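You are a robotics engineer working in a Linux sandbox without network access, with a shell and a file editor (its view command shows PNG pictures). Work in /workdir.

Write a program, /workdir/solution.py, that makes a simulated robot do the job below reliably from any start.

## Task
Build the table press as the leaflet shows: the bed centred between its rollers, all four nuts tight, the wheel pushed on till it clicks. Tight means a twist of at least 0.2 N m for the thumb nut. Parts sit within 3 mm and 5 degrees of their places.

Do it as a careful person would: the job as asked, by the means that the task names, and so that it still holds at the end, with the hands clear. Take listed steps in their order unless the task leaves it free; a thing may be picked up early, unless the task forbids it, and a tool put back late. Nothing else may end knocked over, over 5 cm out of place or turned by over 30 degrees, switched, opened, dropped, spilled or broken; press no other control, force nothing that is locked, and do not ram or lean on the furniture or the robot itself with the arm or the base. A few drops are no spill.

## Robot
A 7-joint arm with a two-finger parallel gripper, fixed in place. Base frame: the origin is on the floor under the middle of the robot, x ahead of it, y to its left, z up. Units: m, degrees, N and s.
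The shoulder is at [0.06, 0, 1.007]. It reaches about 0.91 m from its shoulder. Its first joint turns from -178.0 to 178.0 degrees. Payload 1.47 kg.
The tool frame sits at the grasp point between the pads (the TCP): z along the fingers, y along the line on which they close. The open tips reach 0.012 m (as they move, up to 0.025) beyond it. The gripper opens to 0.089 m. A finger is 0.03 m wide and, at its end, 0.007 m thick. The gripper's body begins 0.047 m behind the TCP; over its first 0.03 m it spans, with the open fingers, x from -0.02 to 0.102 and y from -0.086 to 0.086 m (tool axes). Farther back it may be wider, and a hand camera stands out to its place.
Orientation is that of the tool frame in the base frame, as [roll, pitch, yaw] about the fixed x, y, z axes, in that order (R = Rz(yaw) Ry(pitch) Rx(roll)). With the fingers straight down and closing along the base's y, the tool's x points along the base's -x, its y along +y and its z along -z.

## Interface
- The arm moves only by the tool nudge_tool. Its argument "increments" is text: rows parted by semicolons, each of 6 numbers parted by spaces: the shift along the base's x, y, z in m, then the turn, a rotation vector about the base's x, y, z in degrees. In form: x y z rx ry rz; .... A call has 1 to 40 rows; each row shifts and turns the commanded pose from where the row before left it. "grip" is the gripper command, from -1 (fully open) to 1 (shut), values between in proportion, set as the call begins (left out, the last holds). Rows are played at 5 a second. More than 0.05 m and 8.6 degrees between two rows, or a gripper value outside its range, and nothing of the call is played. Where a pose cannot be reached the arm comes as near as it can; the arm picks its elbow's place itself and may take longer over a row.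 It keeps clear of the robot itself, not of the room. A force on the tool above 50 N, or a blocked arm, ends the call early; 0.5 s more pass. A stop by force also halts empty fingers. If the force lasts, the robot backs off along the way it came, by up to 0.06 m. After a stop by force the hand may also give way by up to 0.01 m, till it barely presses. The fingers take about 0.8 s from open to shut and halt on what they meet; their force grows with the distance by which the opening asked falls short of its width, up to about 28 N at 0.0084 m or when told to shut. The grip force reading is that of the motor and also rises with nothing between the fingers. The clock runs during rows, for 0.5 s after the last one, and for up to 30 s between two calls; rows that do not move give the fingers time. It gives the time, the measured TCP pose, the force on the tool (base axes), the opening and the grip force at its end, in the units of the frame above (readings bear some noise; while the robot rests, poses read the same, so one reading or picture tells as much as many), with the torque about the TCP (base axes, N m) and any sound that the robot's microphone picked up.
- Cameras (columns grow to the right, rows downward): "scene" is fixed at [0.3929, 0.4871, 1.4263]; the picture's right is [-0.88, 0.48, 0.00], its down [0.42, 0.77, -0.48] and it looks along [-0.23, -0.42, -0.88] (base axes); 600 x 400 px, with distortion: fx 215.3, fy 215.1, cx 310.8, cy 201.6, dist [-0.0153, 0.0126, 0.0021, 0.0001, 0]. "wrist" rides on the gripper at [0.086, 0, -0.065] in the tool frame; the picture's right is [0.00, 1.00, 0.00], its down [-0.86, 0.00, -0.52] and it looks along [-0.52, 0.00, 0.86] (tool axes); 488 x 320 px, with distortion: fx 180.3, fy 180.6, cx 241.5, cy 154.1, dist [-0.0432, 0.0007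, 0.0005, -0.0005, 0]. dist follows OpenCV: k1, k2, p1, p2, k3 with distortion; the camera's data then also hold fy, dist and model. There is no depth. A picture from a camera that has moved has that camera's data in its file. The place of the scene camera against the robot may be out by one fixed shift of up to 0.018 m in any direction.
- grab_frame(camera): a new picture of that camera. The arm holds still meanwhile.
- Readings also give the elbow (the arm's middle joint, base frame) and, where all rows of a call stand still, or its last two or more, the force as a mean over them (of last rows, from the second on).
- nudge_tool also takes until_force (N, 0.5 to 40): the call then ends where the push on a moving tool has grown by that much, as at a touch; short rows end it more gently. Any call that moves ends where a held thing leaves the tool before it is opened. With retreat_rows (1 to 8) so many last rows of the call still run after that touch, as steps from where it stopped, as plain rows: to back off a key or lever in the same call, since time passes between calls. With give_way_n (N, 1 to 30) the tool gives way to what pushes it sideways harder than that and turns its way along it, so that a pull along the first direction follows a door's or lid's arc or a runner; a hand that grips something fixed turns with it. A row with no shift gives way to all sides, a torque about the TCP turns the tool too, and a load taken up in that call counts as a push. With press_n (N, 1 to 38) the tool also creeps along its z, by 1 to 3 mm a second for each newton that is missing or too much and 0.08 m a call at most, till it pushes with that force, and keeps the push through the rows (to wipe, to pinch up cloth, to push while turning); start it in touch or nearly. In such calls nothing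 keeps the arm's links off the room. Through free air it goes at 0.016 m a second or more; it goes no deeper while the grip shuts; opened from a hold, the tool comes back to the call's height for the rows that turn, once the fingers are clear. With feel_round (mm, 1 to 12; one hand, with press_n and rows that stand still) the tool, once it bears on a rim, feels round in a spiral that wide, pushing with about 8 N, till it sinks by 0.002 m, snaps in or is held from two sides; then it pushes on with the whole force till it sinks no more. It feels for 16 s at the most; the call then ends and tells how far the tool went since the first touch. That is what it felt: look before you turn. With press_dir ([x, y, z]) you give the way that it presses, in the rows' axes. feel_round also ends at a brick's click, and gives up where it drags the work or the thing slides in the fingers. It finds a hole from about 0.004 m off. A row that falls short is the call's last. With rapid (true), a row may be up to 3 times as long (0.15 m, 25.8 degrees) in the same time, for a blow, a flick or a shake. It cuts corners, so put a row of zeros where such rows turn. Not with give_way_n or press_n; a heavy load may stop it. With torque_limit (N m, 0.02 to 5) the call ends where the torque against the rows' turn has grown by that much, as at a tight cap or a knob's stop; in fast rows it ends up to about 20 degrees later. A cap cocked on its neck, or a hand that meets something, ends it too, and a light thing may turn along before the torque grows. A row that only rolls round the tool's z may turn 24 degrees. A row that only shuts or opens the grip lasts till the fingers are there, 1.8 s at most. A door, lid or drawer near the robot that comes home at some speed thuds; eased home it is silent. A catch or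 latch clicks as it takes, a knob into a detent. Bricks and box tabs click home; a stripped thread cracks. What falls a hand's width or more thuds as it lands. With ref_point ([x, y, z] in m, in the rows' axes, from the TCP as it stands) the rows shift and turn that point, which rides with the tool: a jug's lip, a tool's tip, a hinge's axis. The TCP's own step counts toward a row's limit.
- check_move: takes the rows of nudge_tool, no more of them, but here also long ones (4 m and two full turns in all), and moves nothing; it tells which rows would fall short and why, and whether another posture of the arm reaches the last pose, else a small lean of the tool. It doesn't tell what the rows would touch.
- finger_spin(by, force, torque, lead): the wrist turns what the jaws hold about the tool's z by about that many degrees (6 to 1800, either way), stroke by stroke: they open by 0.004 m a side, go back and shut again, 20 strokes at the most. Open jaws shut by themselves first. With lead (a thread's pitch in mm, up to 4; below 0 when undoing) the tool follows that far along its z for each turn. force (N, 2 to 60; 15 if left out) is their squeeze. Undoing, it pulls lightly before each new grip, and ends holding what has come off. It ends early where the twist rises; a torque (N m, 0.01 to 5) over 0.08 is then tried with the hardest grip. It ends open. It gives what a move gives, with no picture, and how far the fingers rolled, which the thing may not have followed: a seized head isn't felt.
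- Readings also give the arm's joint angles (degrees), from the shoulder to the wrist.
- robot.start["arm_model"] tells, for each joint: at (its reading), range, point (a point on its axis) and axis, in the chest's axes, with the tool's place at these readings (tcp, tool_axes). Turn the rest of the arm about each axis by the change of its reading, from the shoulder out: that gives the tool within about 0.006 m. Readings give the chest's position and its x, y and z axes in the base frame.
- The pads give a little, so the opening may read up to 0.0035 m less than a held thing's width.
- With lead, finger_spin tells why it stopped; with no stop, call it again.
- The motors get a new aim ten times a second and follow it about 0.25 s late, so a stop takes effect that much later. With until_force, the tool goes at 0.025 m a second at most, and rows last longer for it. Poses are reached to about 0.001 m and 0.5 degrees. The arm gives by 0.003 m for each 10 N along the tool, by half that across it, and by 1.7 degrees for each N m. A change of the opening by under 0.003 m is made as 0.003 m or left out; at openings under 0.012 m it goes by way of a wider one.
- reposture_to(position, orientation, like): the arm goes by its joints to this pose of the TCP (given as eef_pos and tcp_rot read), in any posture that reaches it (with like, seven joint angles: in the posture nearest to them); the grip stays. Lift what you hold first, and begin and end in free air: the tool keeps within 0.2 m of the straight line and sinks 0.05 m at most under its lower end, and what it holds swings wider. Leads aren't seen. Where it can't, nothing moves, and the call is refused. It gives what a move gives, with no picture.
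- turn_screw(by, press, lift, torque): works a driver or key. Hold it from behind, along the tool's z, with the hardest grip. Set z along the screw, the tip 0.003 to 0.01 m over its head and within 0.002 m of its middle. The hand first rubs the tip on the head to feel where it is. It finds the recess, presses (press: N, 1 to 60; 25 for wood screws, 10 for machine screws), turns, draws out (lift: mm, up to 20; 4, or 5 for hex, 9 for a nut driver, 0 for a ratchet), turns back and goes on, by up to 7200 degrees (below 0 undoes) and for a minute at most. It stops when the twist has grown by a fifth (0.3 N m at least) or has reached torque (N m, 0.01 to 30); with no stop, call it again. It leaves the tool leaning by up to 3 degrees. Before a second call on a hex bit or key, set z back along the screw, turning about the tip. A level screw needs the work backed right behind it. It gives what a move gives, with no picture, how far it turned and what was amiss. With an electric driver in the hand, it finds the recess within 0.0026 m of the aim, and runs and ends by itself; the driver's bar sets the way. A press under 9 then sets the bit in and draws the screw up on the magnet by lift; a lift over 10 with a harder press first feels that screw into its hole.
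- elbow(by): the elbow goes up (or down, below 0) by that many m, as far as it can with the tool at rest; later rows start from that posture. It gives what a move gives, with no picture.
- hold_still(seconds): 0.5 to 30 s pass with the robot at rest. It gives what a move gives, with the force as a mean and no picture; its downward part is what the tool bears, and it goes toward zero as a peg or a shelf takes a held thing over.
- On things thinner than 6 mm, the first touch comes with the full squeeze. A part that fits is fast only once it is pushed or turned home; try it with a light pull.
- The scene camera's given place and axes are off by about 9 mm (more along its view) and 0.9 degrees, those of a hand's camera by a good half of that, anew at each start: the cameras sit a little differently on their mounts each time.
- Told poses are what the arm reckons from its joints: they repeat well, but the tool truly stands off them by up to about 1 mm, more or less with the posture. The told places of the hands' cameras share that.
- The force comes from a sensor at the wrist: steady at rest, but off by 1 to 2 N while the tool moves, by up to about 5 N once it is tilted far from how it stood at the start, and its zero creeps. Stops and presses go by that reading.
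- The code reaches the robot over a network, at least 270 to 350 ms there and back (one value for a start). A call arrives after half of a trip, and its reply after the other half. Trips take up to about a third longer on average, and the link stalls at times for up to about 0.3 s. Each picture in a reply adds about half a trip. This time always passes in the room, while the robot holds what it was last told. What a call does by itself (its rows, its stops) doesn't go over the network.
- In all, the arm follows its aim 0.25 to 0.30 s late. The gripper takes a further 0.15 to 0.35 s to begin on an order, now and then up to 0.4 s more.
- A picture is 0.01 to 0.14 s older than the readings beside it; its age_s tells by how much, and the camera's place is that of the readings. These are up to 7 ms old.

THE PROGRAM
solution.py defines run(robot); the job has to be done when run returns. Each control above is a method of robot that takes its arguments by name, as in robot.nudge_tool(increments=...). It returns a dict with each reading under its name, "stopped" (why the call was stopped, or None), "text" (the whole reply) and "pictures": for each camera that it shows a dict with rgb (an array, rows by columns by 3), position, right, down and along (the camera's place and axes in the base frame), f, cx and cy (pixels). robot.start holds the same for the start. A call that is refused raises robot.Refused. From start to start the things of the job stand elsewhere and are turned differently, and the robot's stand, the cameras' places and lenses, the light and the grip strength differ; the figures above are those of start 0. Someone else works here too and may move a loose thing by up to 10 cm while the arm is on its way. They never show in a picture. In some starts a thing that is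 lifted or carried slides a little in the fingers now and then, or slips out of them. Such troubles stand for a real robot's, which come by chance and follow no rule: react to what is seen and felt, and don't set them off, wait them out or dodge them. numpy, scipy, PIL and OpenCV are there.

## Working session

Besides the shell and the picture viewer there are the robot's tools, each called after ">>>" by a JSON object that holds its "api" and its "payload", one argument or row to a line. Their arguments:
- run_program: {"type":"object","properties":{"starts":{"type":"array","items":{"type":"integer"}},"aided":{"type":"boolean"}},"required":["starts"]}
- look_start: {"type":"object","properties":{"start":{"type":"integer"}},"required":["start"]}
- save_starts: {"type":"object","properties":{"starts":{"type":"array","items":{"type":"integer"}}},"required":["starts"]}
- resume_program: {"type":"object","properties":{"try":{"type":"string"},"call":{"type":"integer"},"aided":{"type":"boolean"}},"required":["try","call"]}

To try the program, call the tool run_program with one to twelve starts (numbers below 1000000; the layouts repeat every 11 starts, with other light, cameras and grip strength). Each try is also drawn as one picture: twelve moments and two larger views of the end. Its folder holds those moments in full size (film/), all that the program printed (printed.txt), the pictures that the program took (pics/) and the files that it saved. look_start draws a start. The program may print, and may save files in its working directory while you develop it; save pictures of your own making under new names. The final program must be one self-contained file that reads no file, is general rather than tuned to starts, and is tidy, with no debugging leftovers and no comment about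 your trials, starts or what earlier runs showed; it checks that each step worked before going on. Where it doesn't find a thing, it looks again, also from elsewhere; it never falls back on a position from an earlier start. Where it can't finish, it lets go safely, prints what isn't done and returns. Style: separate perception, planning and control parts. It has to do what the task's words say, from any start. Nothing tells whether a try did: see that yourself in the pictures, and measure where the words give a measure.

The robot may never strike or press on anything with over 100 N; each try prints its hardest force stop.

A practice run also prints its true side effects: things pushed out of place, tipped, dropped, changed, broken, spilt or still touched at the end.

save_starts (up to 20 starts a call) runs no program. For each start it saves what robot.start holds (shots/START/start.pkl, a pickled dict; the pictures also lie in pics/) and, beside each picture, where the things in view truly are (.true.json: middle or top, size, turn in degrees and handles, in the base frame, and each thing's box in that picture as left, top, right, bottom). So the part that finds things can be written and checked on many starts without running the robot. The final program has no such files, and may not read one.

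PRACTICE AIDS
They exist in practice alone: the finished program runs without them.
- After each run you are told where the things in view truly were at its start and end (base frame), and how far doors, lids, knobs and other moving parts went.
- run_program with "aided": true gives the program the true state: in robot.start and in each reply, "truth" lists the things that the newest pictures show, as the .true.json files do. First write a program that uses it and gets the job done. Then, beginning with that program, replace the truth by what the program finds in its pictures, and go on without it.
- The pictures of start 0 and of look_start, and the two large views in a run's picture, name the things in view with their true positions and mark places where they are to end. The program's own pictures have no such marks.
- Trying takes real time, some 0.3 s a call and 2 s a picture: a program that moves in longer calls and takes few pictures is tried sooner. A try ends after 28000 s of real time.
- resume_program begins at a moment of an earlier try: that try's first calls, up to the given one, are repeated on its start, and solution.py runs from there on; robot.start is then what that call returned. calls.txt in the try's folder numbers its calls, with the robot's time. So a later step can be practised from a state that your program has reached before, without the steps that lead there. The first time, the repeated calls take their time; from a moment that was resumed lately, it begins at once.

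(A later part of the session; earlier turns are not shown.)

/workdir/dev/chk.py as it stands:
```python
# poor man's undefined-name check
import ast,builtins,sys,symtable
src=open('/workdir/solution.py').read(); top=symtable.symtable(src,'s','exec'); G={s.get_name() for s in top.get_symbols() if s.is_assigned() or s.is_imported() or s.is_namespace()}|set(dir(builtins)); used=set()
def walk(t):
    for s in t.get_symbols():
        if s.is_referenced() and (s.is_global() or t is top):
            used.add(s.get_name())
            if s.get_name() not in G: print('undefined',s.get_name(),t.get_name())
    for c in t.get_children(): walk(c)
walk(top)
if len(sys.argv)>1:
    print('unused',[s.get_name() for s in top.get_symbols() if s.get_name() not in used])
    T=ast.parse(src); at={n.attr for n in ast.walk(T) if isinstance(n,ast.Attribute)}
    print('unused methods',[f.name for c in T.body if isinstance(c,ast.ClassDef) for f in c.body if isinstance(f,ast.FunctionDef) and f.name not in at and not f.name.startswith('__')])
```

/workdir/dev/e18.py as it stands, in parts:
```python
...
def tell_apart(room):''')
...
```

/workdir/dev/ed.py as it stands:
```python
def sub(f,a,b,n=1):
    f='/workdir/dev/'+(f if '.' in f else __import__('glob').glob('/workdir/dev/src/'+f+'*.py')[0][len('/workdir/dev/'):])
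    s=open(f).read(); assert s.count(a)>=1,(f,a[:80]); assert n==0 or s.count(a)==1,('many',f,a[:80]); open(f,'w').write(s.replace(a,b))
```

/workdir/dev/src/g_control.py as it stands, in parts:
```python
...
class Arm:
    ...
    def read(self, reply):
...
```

View /workdir/pics/a.png

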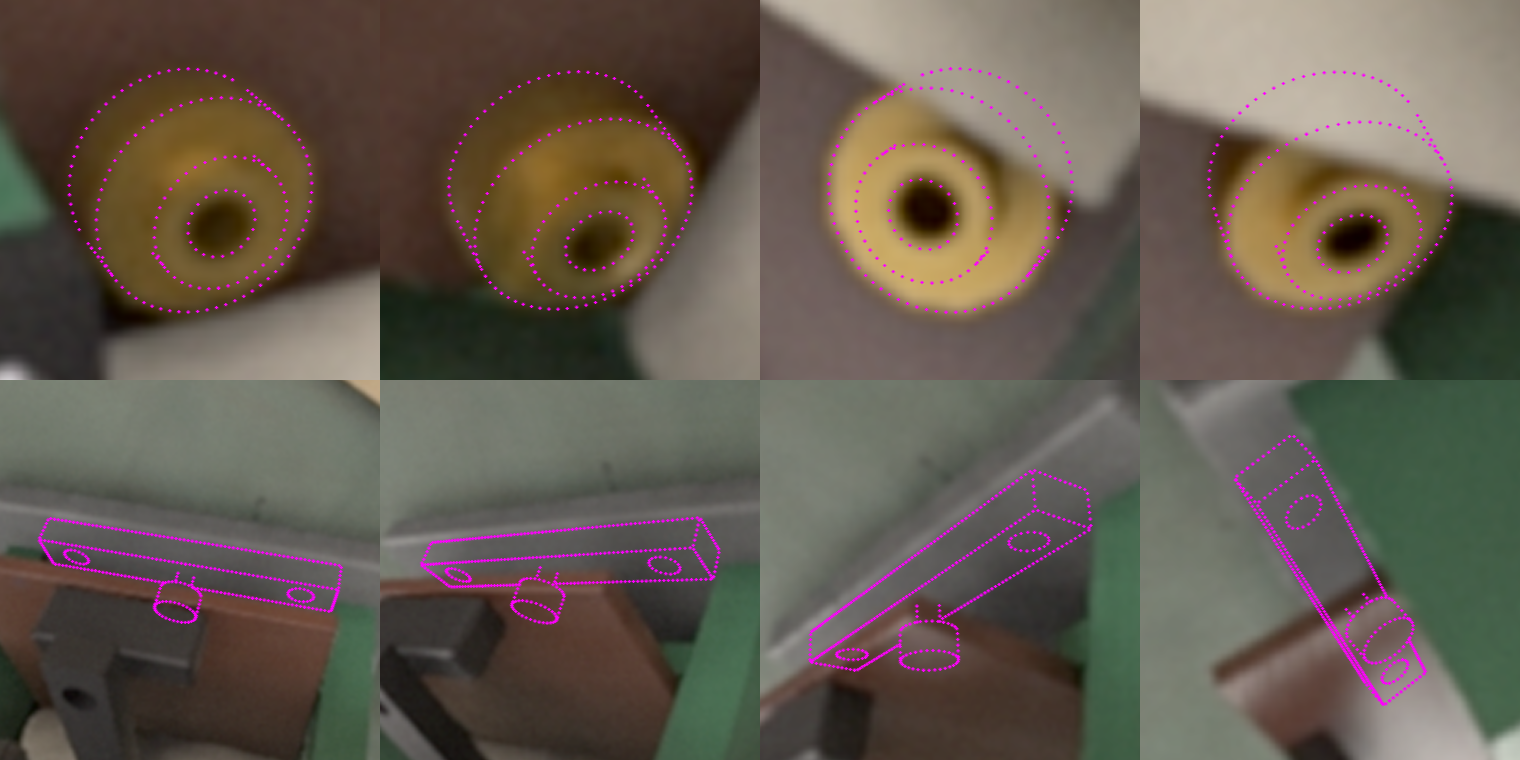

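```bash
cd /workdir/dev; ls; cat e18.py; wc -l src/*
```

```text
build.sh
cam0.py
cfg.json
chk.py
col.pkl
col0.py
crop.py
dbg.py
e1.py
e10.py
e11.py
e12.py
e13.py
e14.py
e15.py
e16.py
e17.py
e18.py
e2.py
e3.py
e4.py
e5.py
e6.py
e7.py
e8.py
e9.py
ed.py
env.py
ev.sh
ex1.py
ex2.py
hooks.py
ims.py
kin0.py
lab0.pkl
lab1.pkl
lab10.pkl
lab2.pkl
lab3.pkl
lab4.pkl
lab5.pkl
lab6.pkl
lab7.pkl
lab8.pkl
lab9.pkl
label.py
lg.sh
lib0.py
meas.pkl
measure.py
mkviews.py
room0.pkl
room1.pkl
room10.pkl
room2.pkl
room3.pkl
room4.pkl
room5.pkl
room6.pkl
room7.pkl
room8.pkl
room9.pkl
shapes_fit.py
sheet.py
src
t1.py
t10.py
t11.py
t12.py
t13.py
t14.py
t15.py
t16.py
t17.py
t18.py
t19.py
t2.py
t20.py
t21.py
t22.py
t23.py
t24.py
t25.py
t26.py
t27.py
t28.py
t29.py
t3.py
t30.py
t31.py
t32.py
t33.py
t4.py
t5.py
t6.py
t7.py
t8.py
t9.py
views.py
x1.py
x2.py
from ed import sub
sub('a_','''        return self.cross(points, eye).any(1)

    def contain(self, points):
        return self.cross(points, points + 1e-7).any(1)
''','''        return np.concatenate([self.cross(batch, eye).any(1) for batch in batches(points)])

    def contain(self, points):
        return np.concatenate([self.cross(batch, batch + 1e-7).any(1) for batch in batches(points)])
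''')
sub('a_','''def wrap(degrees):''','''def batches(rows, size=4000):
    return np.array_split(rows, len(rows) // size + 1)


def wrap(degrees):''')
sub('e_f','''        for batch in np.array_split(some, len(some) // 20000 + 1):
            self.values[batch] = colour_map(views, colour, self.cells[batch], screen.grown(1.5 * MM), 1) ** 2
''','''        self.values[some] = colour_map(views, colour, self.cells[some], screen.grown(1.5 * MM), 1) ** 2
''')
sub('c_','''    'bench': (''','''    'any': ((-9, 9), (-1, -1), (1, 1), 9),
    'bench': (''')
sub('e_f','''        places = np.c_[self.cells.reshape(-1, 2), np.full(self.cells[..., 0].size, BENCH_HEIGHT)]
        agreed = colour_map(views, 'bench', places, Solids()).reshape(self.cells.shape[:2])
''','''        agreed = colour_map(views, 'bench', at_height(self.cells, 0), Solids()).reshape(self.cells.shape[:2])
''')
sub('e_f','''def colour_map(views''','''def at_height(grid, height):
    """The places of a grid, in one row, at a height over the bench."""
    return np.c_[grid.reshape(-1, 2), np.full(grid[..., 0].size, BENCH_HEIGHT + height)]


def colour_map(views''')
sub('e_f','''    cells = np.c_[grid.reshape(-1, 2), np.full(grid[..., 0].size, np.mean(part.heights) + level)]
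''','''    cells = at_height(grid, np.mean(part.heights) + level - BENCH_HEIGHT)
''')
sub('e_f','''    flat = np.c_[near.reshape(-1, 2), np.full(near[..., 0].size, level)]
''','''    flat = at_height(near, level - BENCH_HEIGHT)
''')
sub('f_','''.contain(np.c_[cells, np.full(len(cells), BENCH_HEIGHT + 4 * MM)])''','''.contain(at_height(cells, 4 * MM))''')
sub('e_f','''def tell_apart(room):''','''def clutter(room, views):
    """Boxes round whatever else takes up much room on the bench."""
    places, known = at_height(room.cells, 0), room.solids()
    seen, bench = (colour_map(views, colour, places, known.grown(3 * MM), 1) for colour in ('any', 'bench'))
    covered = (seen > 0.6) & (bench < 0.08) & (room.inland.ravel() > 0) & ~known.grown(0.02).contain(places)
    patches = cv2.morphologyEx(covered.reshape(room.bare.shape).astype(np.uint8), cv2.MORPH_OPEN, np.ones((13, 13)))
    count, labels = cv2.connectedComponents(patches)
    for label in range(1, count):
        (x, y), size, yaw = cv2.minAreaRect(room.cells[labels == label].astype(np.float32))
        heap = box(*np.array(size) / MM + 20, (0, 70))
        thing = Thing(Part('clutter', Shape([heap], spacing=20), {}), shift(x, y, BENCH_HEIGHT) @ turn(Z, yaw))
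        if thing.solids.gaps(room.solids(LEAFLET, BOARD)).min() > 0.015:
            yield thing


def tell_apart(room):''')
sub('e_f','''        self.edge = cv2.convexHull(self.cells[self.bare].astype(np.float32))
''','''        self.inland = inland(self.bare)
''')
sub('e_f','''        return cv2.pointPolygonTest(self.edge, (float(spot[0]), float(spot[1])), True)
''','''        return ndimage.map_coordinates(self.inland, (np.asarray(spot)[..., 1::-1].reshape(-1, 2).T + FARTHEST) / CELL, order=1, cval=-1)
''')
sub('e_f','''class Room:''','''def inland(bare):
    """How far each cell lies inside the outline of the bare ones, or below zero outside it."""
    top = cv2.fillConvexPoly(np.zeros(bare.shape, np.uint8), cv2.convexHull(np.argwhere(bare)[:, ::-1].astype(np.int32)), 1)
    return CELL * (ndimage.distance_transform_edt(top) - ndimage.distance_transform_edt(1 - top))


class Room:''')
sub('e_f','''        """How far inside the bench's edge a spot lies."""''','''        """How far inside the bench's edge some spots lie."""''')
sub('e_f','def inside_edge(self, spot):','def inside_edge(self, spots):')
sub('e_f','np.asarray(spot)[..., 1::-1]','spots[..., 1::-1]')
sub('e_f','room.inside_edge(place) > -0.015','room.inside_edge(place)[0] > -0.015')
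sub('f_','min(room.inside_edge(corner) for corner in BASE.shape.solids.at(where).centre) < 0.025','room.inside_edge(BASE.shape.solids.at(where).centre).min() < 0.025')
sub('h_','''        self.press = Press(self.room.all(BASE)[0])
''','''        self.room.things += list(clutter(self.room, views))
        self.press = Press(self.room.all(BASE)[0])
''')
# mast
sub('f_','''    def __init__(self, model, chest, tool):
        self.home, self.limits, self.tool = np.array(model['at']), np.array(model['range']), tool
''','''    def __init__(self, model, chest, tool, mast_side):
        self.home, self.limits, self.tool = np.array(model['at']), np.array(model['range']), tool
        self.limits[0, int(mast_side > 0)] = mast_side * MAST_BEARING
''')
sub('f_','''UNREACHABLE = 1000.0
''','''MAST_BEARING = 112                          # where the arm would meet the scene camera's mast
UNREACHABLE = 1000.0
''')
sub('g_','''        self.model = Kinematics(start['arm_model'], pose(np.transpose(start['chest axes']), start['chest position']), self.tool)
''','''        chest = pose(np.transpose(start['chest axes']), start['chest position'])
        self.model = Kinematics(start['arm_model'], chest, self.tool, np.sign(start['pictures']['scene']['position'][1]))
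''')
sub('g_','''                self.go(shift(0.03 * Z) @ self.tool, force=25)
                raise''','''                cramped = 'body' in self.stopped
                self.go(shift(0.03 * Z) @ self.tool, force=25)
                if cramped:
                    self.repose(shift(0.12 * Z) @ self.tool)
                raise''')
# dev
sub('env.py',"st['eef_pos']))","st['eef_pos']),np.sign(st['pictures']['scene']['position'][1]))")
sub('env.py',"K.cells,K.bare,K.edge=pickle.load(open(st[0],'rb'))['room']","K.cells,K.bare,_=pickle.load(open(st[0],'rb'))['room']; K.inland=inland(K.bare)")
sub('env.py',"K.cells,K.bare,K.edge=s['room'];","K.cells,K.bare,_=s['room']; K.inland=inland(K.bare);")
sub('env.py',"Thing(ALLP[k],T,c)","Thing(part_of(k),T,c)",0)
sub('env.py',"class Run:","def part_of(k): return ALLP[k] if isinstance(k,int) else Part('clutter',Shape([box(*(np.array(k[:2])*2e3),(0,70))],spacing=20),{})\nclass Run:")
sub('hooks.py',"def things_(room): return [(ALLP.index(t.part), t.pose","def things_(room): return [(ALLP.index(t.part) if t.part in ALLP else tuple(t.part.shape.solids.half[0]), t.pose")
sub('hooks.py',"j.room.bare, j.room.edge), things","j.room.bare, None), things")
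sub('hooks.py',"j.room.cells, j.room.bare, j.room.edge = s['room']; j.room.things = [Thing(ALLP[k], T, c)","j.room.cells, j.room.bare, _ = s['room']; j.room.inland = inland(j.room.bare); j.room.things = [Thing(ALLP[k] if isinstance(k, int) else Part('clutter', Shape([box(*(np.array(k[:2]) * 2e3), (0, 70))], spacing=20), {}), T, c)")
   308 src/a_geometry.py
   198 src/b_parts.py
   146 src/c_camera.py
   198 src/d_fit.py
   223 src/e_find.py
   217 src/e_measure.py
   483 src/f_plan.py
   197 src/g_control.py
   439 src/h_job.py
  2409 total
```

```bash
cd /workdir/dev; python3 - <<'E'
s=open('e18.py').read()
i=s.index("sub('e_f','''def tell_apart(room):'''")
s="from ed import sub\n"+s[i:].replace("sub('e_f','''def tell_apart(room):'''","sub('e_m','''def tell_apart(room):'''",1)
open('e18b.py','w').write(s)
E
python3 e18b.py; python3 chk.py; cat ed.py; cat src/a_geometry.py src/b_parts.py
```

```text
def sub(f,a,b,n=1):
    f='/workdir/dev/'+(f if '.' in f else __import__('glob').glob('/workdir/dev/src/'+f+'*.py')[0][len('/workdir/dev/'):])
    s=open(f).read(); assert s.count(a)>=1,(f,a[:80]); assert n==0 or s.count(a)==1,('many',f,a[:80]); open(f,'w').write(s.replace(a,b))
"""Builds the table press of the leaflet with a 7-joint arm and its wrist camera.

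Layout of this file:
  1. geometry   - poses, solids and the shapes of the parts and of the hand
  2. perception - pictures in, poses out
  3. planning   - poses in, grasps and paths out
  4. control    - the only code that moves the robot
  5. the job    - the leaflet's steps, each one checked

Lengths are in metres, angles in degrees, poses are 4 x 4 matrices.
"""
import collections
import contextlib
import functools
import itertools
import re
from dataclasses import dataclass, field

import cv2
import numpy as np
from scipy import ndimage
from scipy.spatial.transform import Rotation

# =============================================================================
# 1. Geometry
# =============================================================================

MM = 0.001
X, Y, Z = np.eye(3)


def unit(v):
    v = np.asarray(v, float)
    return v / np.maximum(np.linalg.norm(v, axis=-1, keepdims=True), 1e-12)


def pose(axes=np.eye(3), origin=(0, 0, 0)):
    t = np.eye(4)
    t[:3, :3], t[:3, 3] = axes, origin
    return t


def shift(*offset):
    return pose(origin=np.ravel(offset))


def turn(axis, degrees, about=(0, 0, 0)):
    axes = cv2.Rodrigues(unit(axis) * np.radians(degrees))[0]
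    return pose(axes, about - axes @ np.asarray(about, float))


def inverse(t):
    return np.linalg.inv(t)


def carry(t, points):
    return np.asarray(points) @ t[:3, :3].T + t[:3, 3]


def rotation_vector(axes):
    return Rotation.from_matrix(axes[:3, :3]).as_rotvec()


def twist(step, about=(0, 0, 0)):
    """The motion that shifts by step[:3] and turns by step[3:] (radians) about a point."""
    return shift(step[:3]) @ turn(step[3:], np.degrees(np.linalg.norm(step[3:])), about)


def distance(a, b):
    return float(np.linalg.norm(a[:3, 3] - b[:3, 3]))


def angle(a, b):
    return float(np.degrees(np.linalg.norm(rotation_vector(a[:3, :3].T @ b[:3, :3]))))


def angle_of(u, v):
    return float(np.degrees(np.arccos(np.clip(unit(u) @ unit(v), -1, 1))))


def aligning(u, v, about=(0, 0, 0)):
    """The least turn that takes the direction u to v."""
    axis = np.cross(u, v)
    if np.linalg.norm(axis) < 1e-9:
        axis = np.cross(u, X if abs(unit(u)[0]) < 0.9 else Y)
    return turn(axis, angle_of(u, v), about)


def blend(a, b, share):
    axes = cv2.Rodrigues(share * rotation_vector(b[:3, :3] @ a[:3, :3].T))[0] @ a[:3, :3]
    return pose(axes, a[:3, 3] + share * (b[:3, 3] - a[:3, 3]))


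def straight(start, goal, step, degrees=3):
    """Poses on the straight way from one to another, without the first."""
    count = int(max(distance(start, goal) / step, angle(start, goal) / degrees)) + 1
    return [blend(start, goal, (k + 1) / count) for k in range(count)]


def heading(v):
    return float(np.degrees(np.arctan2(v[1], v[0])))


def batches(rows, size=4000):
    return np.array_split(rows, len(rows) // size + 1)


def wrap(degrees):
    return (degrees + 180) % 360 - 180


BOX, ROD, BALL = range(3)


class Solids:
    """A set of boxes, rods (along their own z) and balls."""

    def __init__(self, kind=(), centre=(), axes=(), half=()):
        self.kind = np.array(kind, int)
        self.centre = np.reshape(centre, (-1, 3))
        self.axes = np.reshape(axes, (-1, 3, 3))
        self.half = np.reshape(half, (-1, 3))

    def __len__(self):
        return len(self.kind)

    def __getitem__(self, which):
        return Solids(self.kind[which], self.centre[which], self.axes[which], self.half[which])

    def __add__(self, other):
        return joined([self, other])

    def at(self, t):
        return Solids(self.kind, carry(t, self.centre), t[:3, :3] @ self.axes, self.half)

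    def at_each(self, poses):
        centres = np.einsum('pij,sj->psi', poses[:, :3, :3], self.centre) + poses[:, None, :3, 3]
        count = len(poses)
        return Solids(np.tile(self.kind, count), centres, poses[:, None, :3, :3] @ self.axes, np.tile(self.half, (count, 1)))

    def boxed(self):
        """The same solids with each thick rod as the four slabs of an octagon."""
        thick = (self.kind == ROD) & (self.half[:, 0] > 9 * MM)
        rods = self[thick]
        return self[~thick] + joined(
            Solids(rods.kind * 0, rods.centre, rods.axes @ turn(Z, a)[:3, :3], rods.half * [1, 0.415, 1])
            for a in (0, 45, 90, 135))

    def grown(self, by):
        return Solids(self.kind, self.centre, self.axes, self.half + by)

    def extent(self, direction):
        """How far the solids reach along a direction."""
        d = direction @ self.axes
        boxes = (np.abs(d) * self.half).sum(1)
        rods = np.hypot(d[:, 0], d[:, 1]) * self.half[:, 0] + np.abs(d[:, 2]) * self.half[:, 2]
        return float((self.centre @ direction + np.choose(self.kind, [boxes, rods, self.half[:, 0]])).max())

    def cross(self, starts, ends):
        """Which segments (rows) pass through which solids (columns)."""
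        ways, centres = ends - starts, self.centre.T
        ahead = ways @ centres - (ways * starts).sum(1)[:, None]
        length = (ways * ways).sum(1)[:, None] + 1e-30
        share = np.clip(ahead / length, 0, 1)
        apart = (starts * starts).sum(1)[:, None] - 2 * starts @ centres + (centres * centres).sum(0)
        crossed = apart - share * (2 * ahead - share * length) < (self.half * self.half).sum(1)
        i, j = np.nonzero(crossed)
        axes, half, kind = self.axes[j], self.half[j].T, self.kind[j]
        o, d = (np.einsum('ni,nij->jn', v, axes) for v in (starts[i] - self.centre[j], ways[i]))
        d = np.where(np.abs(d) < 1e-12, 1e-12, d)
        a, b = (-half - o) / d, (half - o) / d
        enter, leave = np.minimum(a, b).max(0, initial=0), np.maximum(a, b).min(0, initial=1)
        curved = np.array([kind != BOX, kind != BOX, kind == BALL])
        dd, od, oo = ((u * v * curved).sum(0) for u, v in ((d, d), (o, d), (o, o)))
        span = np.sqrt(np.maximum(od ** 2 - dd * (oo - half[0] ** 2), 0))
        within = np.maximum(enter * dd, -od - span) < np.minimum(leave * dd, -od + span)
        crossed[i, j] = np.where(kind == BOX, enter < leave, within)
        return crossed

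    def hide(self, points, eye):
        """Which points can't be seen from the eye."""
        return np.concatenate([self.cross(batch, eye).any(1) for batch in batches(points)])

    def contain(self, points):
        return np.concatenate([self.cross(batch, batch + 1e-7).any(1) for batch in batches(points)])

    def gaps(self, other, enough=0.03):
        """For each solid, the room (up to `enough`) that its box leaves to the other boxes."""
        local = (self.centre @ np.hstack([*other.axes, np.zeros((3, 0))])).reshape(len(self), len(other), 3)
        outside = np.maximum(np.abs(local - np.einsum('bi,bij->bj', other.centre, other.axes)) - other.half, 0)
        near = (np.linalg.norm(self.half, axis=1) + enough) ** 2
        i, j = np.nonzero(np.einsum('abj,abj->ab', outside, outside) < near[:, None])
        r = np.swapaxes(self.axes[i], 1, 2) @ other.axes[j]
        t = np.einsum('nji,nj->ni', self.axes[i], other.centre[j] - self.centre[i])
        q, a, b = np.abs(r), self.half[i], other.half[j]
        own_faces = np.abs(t) - a - np.einsum('nik,nk->ni', q, b)
        other_faces = np.abs(np.einsum('ni,nik->nk', t, r)) - b - np.einsum('nik,ni->nk', q, a)
        u, v = [1, 2, 0], [2, 0, 1]
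        edges = (np.abs(t[:, v, None] * r[:, u] - t[:, u, None] * r[:, v])
                 - a[:, u, None] * q[:, v] - a[:, v, None] * q[:, u]
                 - b[:, None, u] * q[:, :, v] - b[:, None, v] * q[:, :, u])
        sine = np.sqrt(np.maximum(1 - r * r, 0))
        edges = np.where(sine > 0.01, edges / np.maximum(sine, 0.01), -1).reshape(-1, 9)
        room = np.full(len(self), float(enough))
        np.minimum.at(room, i, np.hstack([own_faces, other_faces, edges]).max(1))
        return room


def joined(sets):
    sets = [Solids(), *sets]
    return Solids(*(np.concatenate([getattr(s, name) for s in sets]) for name in ('kind', 'centre', 'axes', 'half')))


def box(x, y, z):
    """A box from three spans in mm; a single number is a width about zero."""
    spans = np.array([(-s / 2, s / 2) if np.isscalar(s) else s for s in (x, y, z)], float) * MM
    return Solids([BOX], spans.mean(1), np.eye(3), np.abs(spans[:, 1] - spans[:, 0]) / 2)


def rod(start, end, diameter):
    """A rod between two points, in mm."""
    start, end = np.array(start) * MM, np.array(end) * MM
    half = [diameter * MM / 2, diameter * MM / 2, np.linalg.norm(end - start) / 2]
    return Solids([ROD], (start + end) / 2, aligning(Z, end - start)[:3, :3], half)


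def ball(centre, diameter):
    return Solids([BALL], np.array(centre) * MM, np.eye(3), [diameter * MM / 2] * 3)


def spread(half, spacing):
    """Evenly spread places from -half to half, without the ends."""
    count = max(1, int(2 * half / spacing + 0.37))
    return ((np.arange(count) + 0.5) / count * 2 - 1) * half


def ring(radius, spacing):
    a = spread(np.pi, min(spacing / radius, 0.5))
    return np.c_[np.cos(a), np.sin(a), 0 * a]


class Shape:
    """Solids with holes, and the lines along which a picture of them shows edges."""

    def __init__(self, solids, holes=(), spacing=2):
        self.solids, self.holes, self.spacing = joined(solids), joined(holes), spacing * MM
        edges = [self._creases(self.solids[[i]]) for i in range(len(self.solids))]
        edges += [self._creases(self.holes[[i]], hollow=True) for i in range(len(self.holes))]
        points, one, other = np.concatenate(edges, axis=1)
        seam = (self.solids.contain(points + (one - other) * 0.1 * MM)
                | self.solids.contain(points + (other - one) * 0.1 * MM))
        seam &= ~self.holes.grown(0.2 * MM).contain(points)
        self.creases = points[~seam], one[~seam], other[~seam]
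        low, high = (s * np.array([self.solids.extent(s * a) for a in (X, Y, Z)]) for s in (-1, 1))
        self.middle, self.radius = (low + high) / 2, np.linalg.norm(high - low) / 2
        self.centroid = np.average(self.solids.centre, axis=0, weights=self.solids.half.prod(1))

    def _creases(self, solid, hollow=False):
        """Points on a solid's sharp edges, with the normals of the two faces that meet there."""
        half, rows = solid.half[0], [np.zeros((3, 0, 3))]
        if solid.kind[0] == BOX:
            for k, s, t in itertools.product(range(3), (-1, 1), (-1, 1)):
                along, one, other = np.roll(np.eye(3), -k, axis=0) * [[1], [s], [t]]
                points = np.outer(spread(half[k], self.spacing), along) + (one + other) * half
                rows.append(np.broadcast_arrays(points, one, other))
        elif solid.kind[0] == ROD:
            out = ring(half[0], self.spacing)
            for end in (Z, -Z):
                rows.append(np.broadcast_arrays((out + end) * half, end, end if hollow else out))
        creases = np.concatenate(rows, axis=1) @ solid.axes[0].T
        creases[0] += solid.centre[0]
        return creases

    def lines(self, eye):
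        """Edge points as seen from an eye: places, directions, which face the eye, which are outline."""
        points, one, other = self.creases
        sight = unit(eye - points)
        a, b = (one * sight).sum(1), (other * sight).sum(1)
        along = np.cross(one, other)
        flat = np.linalg.norm(along, axis=1) < 0.5
        if flat.any():
            nearest = np.linalg.norm(points[flat, None] - self.holes.centre, axis=-1).argmin(1)
            along[flat] = unit(np.cross(one[flat], points[flat] - self.holes.centre[nearest]))
        rows = [(points, along, np.maximum(a, b) > 0.05, (np.minimum(a, b) < 0) | flat)]
        for kind, centre, axes, half in zip(*vars(self.solids).values()):
            if kind == BOX:
                continue
            axis, to_eye = axes[:, 2], eye - centre
            if kind == ROD:
                to_eye = to_eye - axis * (to_eye @ axis)
            lean = min(half[0] / max(np.linalg.norm(to_eye), 1e-9), 1)
            if kind == ROD:
                steps = spread(half[2], self.spacing)
                sides = np.outer(np.repeat([1, -1], len(steps)), unit(np.cross(axis, to_eye)))
                middle, along = centre + np.outer(np.tile(steps, 2), axis), np.broadcast_to(axis, sides.shape)
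            else:
                sides = ring(half[0], self.spacing) @ aligning(Z, to_eye)[:3, :3].T
                middle, along = centre, unit(np.cross(to_eye, sides))
            points = middle + half[0] * (lean * unit(to_eye) + np.sqrt(1 - lean ** 2) * sides)
            rows.append((points, along, np.full(len(points), lean < 1), np.ones(len(points), bool)))
        return tuple(np.concatenate(column) for column in zip(*rows))

    def seen_lines(self, eye):
        points, along, facing, outline = self.lines(eye)
        seen = np.flatnonzero(facing)
        lifted = points[seen] + unit(eye - points[seen]) * 0.3 * MM
        seen = seen[~self.solids.grown(-0.1 * MM).hide(lifted, eye)]
        return points[seen], along[seen], outline[seen], seen


# ---- the parts, as measured (mm) ----

BENCH_HEIGHT = 0.740
BOARD_HEIGHT = 0.748
BENCH = box(4000, 4000, (-200, 0)).at(shift(0, 0, BENCH_HEIGHT))
SIDES = (1, -1)
STUDS = [(66 * sx, 42 * sy) for sx in SIDES for sy in SIDES]
ONE_WAY = (pose(),)
HALF_TURN = (pose(), turn(Z, 180))
QUARTER_TURNS = tuple(turn(Z, a) for a in range(0, 360, 90))


@dataclass(eq=False)
class Part:
    """A kind of part."""
    name: str
    shape: Shape
    swatches: dict                  # its colours, the chief one first, and where it shows them
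    alike: tuple = HALF_TURN        # turns that leave it as it was
    ups: tuple = (Z,)               # its own directions that point up when it lies still
    round_about: object = None      # an axis about which its turn doesn't matter
    holds: list = field(default_factory=list)
    weight: float = 0.1             # kg, roughly
    usual_ups: int = 1              # how many of the ups need no fall to come about
    heights: tuple = (BENCH_HEIGHT, BOARD_HEIGHT)   # at which its underside may lie

    @property
    def colour(self):
        return next(iter(self.swatches))


@dataclass(eq=False)
class Hold:
    """Where the pads can close on a part: along `axis`, on a patch of faces `width` apart."""
    axis: np.ndarray
    width: float
    patch: Solids
    cost: float = 0.0
    exact: bool = True              # or else the part may swivel as the pads close


def _base():
    plate = box(168.6, 149.2, (1, 14.8))
    label = box(70, (-69.5, -57), (14.7, 16.2))
    studs = [rod((x, y, 14), (x, y, 129), 7.6) for x, y in STUDS]
    swatches = {'grey': box(168, 149, (14, 16)), 'label': label}
    return Part('base', Shape([plate, label, *studs], spacing=3), swatches, ONE_WAY, heights=(BENCH_HEIGHT,))


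def _frame():
    cheeks = [box(16, (7.5 * s, 53.8 * s), (0, 89.6)) for s in SIDES]
    ledges = [box((7.5, 18.7), (21 * s, 53 * s), (28, 37.6)) for s in SIDES]
    holes = [rod((0, 42 * s, 0), (0, 42 * s, 89.6), 9) for s in SIDES]
    holds = [Hold(X, 16 * MM, joined(cheeks))]
    holds += [Hold(Y, 46.5 * MM, box(16, (7.5 * s, 54 * s), (45, 90)), 2) for s in SIDES]
    return Part('side frame', Shape([*cheeks, box(16, 15.1, (0, 14.4)), *ledges], holes, 2.5),
                {'green': joined(cheeks)}, ONE_WAY, ups=(Z, X, -X, Y, -Y), holds=holds, weight=0.5)


def _roller(name, colour, right_end, alike):
    body = rod((-50.2, 0, 0), (50.2, 0, 0), 31.9)
    solids = [body, rod((-56, 0, 0), (56, 0, 0), 20.7), rod((-77, 0, 0), (right_end, 0, 0), 13.8)]
    swatches = {colour: body, 'steel': rod((80, 0, 0), (96, 0, 0), 13)} if right_end > 80 else {colour: body}
    return Part(name, Shape(solids), swatches, alike, round_about=X, holds=[Hold(Y, 32 * MM, box(34, 32, 2))], weight=0.7)


def _bed():
    plate = box(111.7, 189.5, (0, 5.7))
    handles = [box(42.6, (82.9 * s, 93.6 * s), (5, 23.2)) for s in SIDES]
    holds = [Hold(Y, 12 * MM, box(44, (82.3 * s, 94.3 * s), (6, 24))) for s in SIDES]
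    return Part('bed', Shape([plate, *handles], spacing=3), {'brown': box(111, 180, (4, 5.7))}, holds=holds, weight=0.3,
                heights=(BENCH_HEIGHT, BOARD_HEIGHT, BOARD_HEIGHT + 12 * MM))


def _block():
    solids = [box(16.5, 13.7, (0, 21.6))] + [box((8.5 * s, 11.3 * s), 21.6, (5.2, 21.6)) for s in SIDES]
    holds = [Hold(X, 23 * MM, box(23, 22, (5, 22))), Hold(Y, 22 * MM, box(23, 22, (5, 22)))]
    for yaw in (15, 30, 45, 60, 75, -15, -30, -45, -60, -75):
        axis = turn(Z, yaw)[:3, 0]
        holds.append(Hold(axis, np.abs(axis) @ [23, 22, 0] * MM, box(3, 3, (5, 22)), 2, exact=False))
    return Part('bearing block', Shape(solids, spacing=1.2), {'brass': joined(solids)}, ups=(Z, Y, X, -Z), holds=holds,
                usual_ups=4)


def _bar():
    body = box(16, 108, (0, 9.8))
    solids = [body, rod((0, 0, 9), (0, 0, 18), 5.9), rod((0, 0, 17.1), (0, 0, 25), 14.8)]
    holes = [rod((0, 42 * s, 0), (0, 42 * s, 9.8), 9.1) for s in SIDES]
    holds = [Hold(X, 16 * MM, box(16, 108, (0, 10))), Hold(Y, 15 * MM, box(3, 15, (17, 26)), 2),
             Hold(Z, 26 * MM, box(11, 11, (0, 26)), exact=False)]
    return Part('bridge bar', Shape(solids, holes, 1.5), {'black': body}, ups=(Z, X), holds=holds, usual_ups=2)


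def _nut():
    body = rod((0, 0, 4.5), (0, 0, 14.6), 26.4)
    shape = Shape([body, rod((0, 0, 0), (0, 0, 5), 16)], [rod((0, 0, 0), (0, 0, 14.6), 8.1)], 1.2)
    return Part('thumb nut', shape, {'brass': body}, ONE_WAY, (Z, -Z, X), Z, [Hold(Y, 26.3 * MM, box(7, 26, (4.5, 14.6)))])


def _wheel():
    hub = rod((0, 0, 0), (0, 0, 33), 27.7)
    ends = [(34 * sx, 34 * sy, 8) for sx in SIDES for sy in SIDES]
    knobs = [ball(end, 15) for end in ends]
    solids = [hub, *knobs] + [rod((0, 0, 8), end, 6.8) for end in ends]
    holds = [Hold(axis, 28 * MM, box(*(4 + 24 * axis[:2]), (2, 33))) for axis in (X, Y)]
    return Part('star wheel', Shape(solids, spacing=1.5), {'red': hub, 'black': joined(knobs)}, QUARTER_TURNS, (Z, -Z),
                holds=holds, weight=0.2)


def _leaflet():
    sheet, margin = (box(420, 2, (0, top)).at(turn(X, -29)) for top in (303, 30))
    return Part('leaflet', Shape([sheet], spacing=8), {'white': margin}, ONE_WAY, heights=(BENCH_HEIGHT,))


BASE, FRAME, BED, BLOCK, BAR, NUT, WHEEL = _base(), _frame(), _bed(), _block(), _bar(), _nut(), _wheel()
BARE_ROLLER = _roller('bare roller', 'steel', 77, HALF_TURN)
FELTED_ROLLER = _roller('felted roller', 'felt', 97.2, ONE_WAY)
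BOARD = Part('board', Shape([box(270, 310, (0, 8))], spacing=8), {'wood': box(270, 310, (7, 8))}, heights=(BENCH_HEIGHT,))
LEAFLET = _leaflet()

# What belongs on the bench, and how many; those that are easiest to tell come first.
KIT = [((LEAFLET,), 1), ((BASE,), 1), ((BOARD,), 2), ((BED,), 1), ((FRAME,), 2), ((WHEEL,), 1), ((FELTED_ROLLER,), 1),
       ((BARE_ROLLER,), 1), ((BAR,), 2), ((NUT, BLOCK), 6)]


def look_alikes(part):
    return next(parts for parts, _ in KIT if part in parts)


# ---- the leaflet's steps, in the base's frame (mm) ----

@dataclass(eq=False)
class Seat:
    """Where a part belongs. It comes in against `way`, and passes each rim at some height above the seat."""
    part: Part
    place: np.ndarray
    rims: dict                  # height: the directions in which the part may miss the gap there
    carriers: tuple = ()        # the seats of the parts that carry it, if not the base
    way: np.ndarray = field(default_factory=Z.copy)

    @property
    def entry(self):
        return max(self.rims) * MM


def _seats():
    def at(*place):
        return shift(np.array(place) * MM)

    frames = tuple(Seat(FRAME, at(66 * s, 0, 16) @ turn(Z, 90 + 90 * s), {113: (X, Y)}) for s in (-1, 1))
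    felted = Seat(FELTED_ROLLER, at(0, 0, 76), {40: (X,), 34: (Y,)}, frames)
    return [*frames,
            Seat(BARE_ROLLER, at(0, 0, 38), {78: (X,), 72: (Y,)}, frames),
            Seat(BED, at(0, 0, 54), {75: (X,), 52: (X,)}, frames),
            felted,
            *(Seat(BLOCK, at(66 * s, 0, 83), {23: (Y,), 17.8: (X,)}, (frame,)) for s, frame in zip((-1, 1), frames)),
            *(Seat(BAR, at(66 * s, 0, 106), {23: (X, Y)}) for s in (-1, 1)),
            *(Seat(NUT, at(x, y, 116), {13: (X, Y)}) for x, y in STUDS),
            Seat(WHEEL, at(80, 0, 76) @ turn(Y, 90), {18: (Y, Z)}, (felted,), X)]


SEATS = _seats()
BED_SEAT = next(seat for seat in SEATS if seat.part is BED)


# ---- the hand, in the tool's frame (mm) ----

WIDEST = 0.0889
PADS = 0.015 * Z        # about where the fingertips hold things


def tip_reach(opening):
    """How far the fingertips reach beyond the grasp point; the fingers swing on links."""
    return np.sqrt(0.055 ** 2 - (opening / 2 - 0.009) ** 2) - 0.0299


def fingers(opening):
    tip, inner = tip_reach(opening) / MM, opening / 2 / MM
    knee = 53 - 9 * (opening / WIDEST) ** 2
    steps = [(30, 0, 7, -14, 0), (30, 0, 10, -39, -14), (36, 4, 20, -75, -39),
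             (20, 20, 32, -75, -48), (20, 30, knee - 9, -110, -55), (20, 30, knee, -100, -62)]
    return joined(box(wide, (s * (inner + a), s * (inner + b)), (tip + top, tip + end))
                  for wide, a, b, top, end in steps for s in SIDES)


@functools.lru_cache(None)
def hand(opening):
    """The fingers, the links, the body, the camera on its stalk and the wrist."""
    return joined([fingers(opening), box(42, 104, (-77, -47)), box(66, 104, (-110, -77)), box(78, 108, (-180, -110)),
                   box((-60, -30), 40, (-122, -76)), box((70, 112), 30, (-108, -58)), box((35, 85), 10, (-135, -85)),
                   box(84, 84, (-290, -180))])


@functools.lru_cache(None)
def hand_in_view(opening):
    return (fingers(opening) + box(40, 104, (-100, -47))).grown(1.2 * MM)
```

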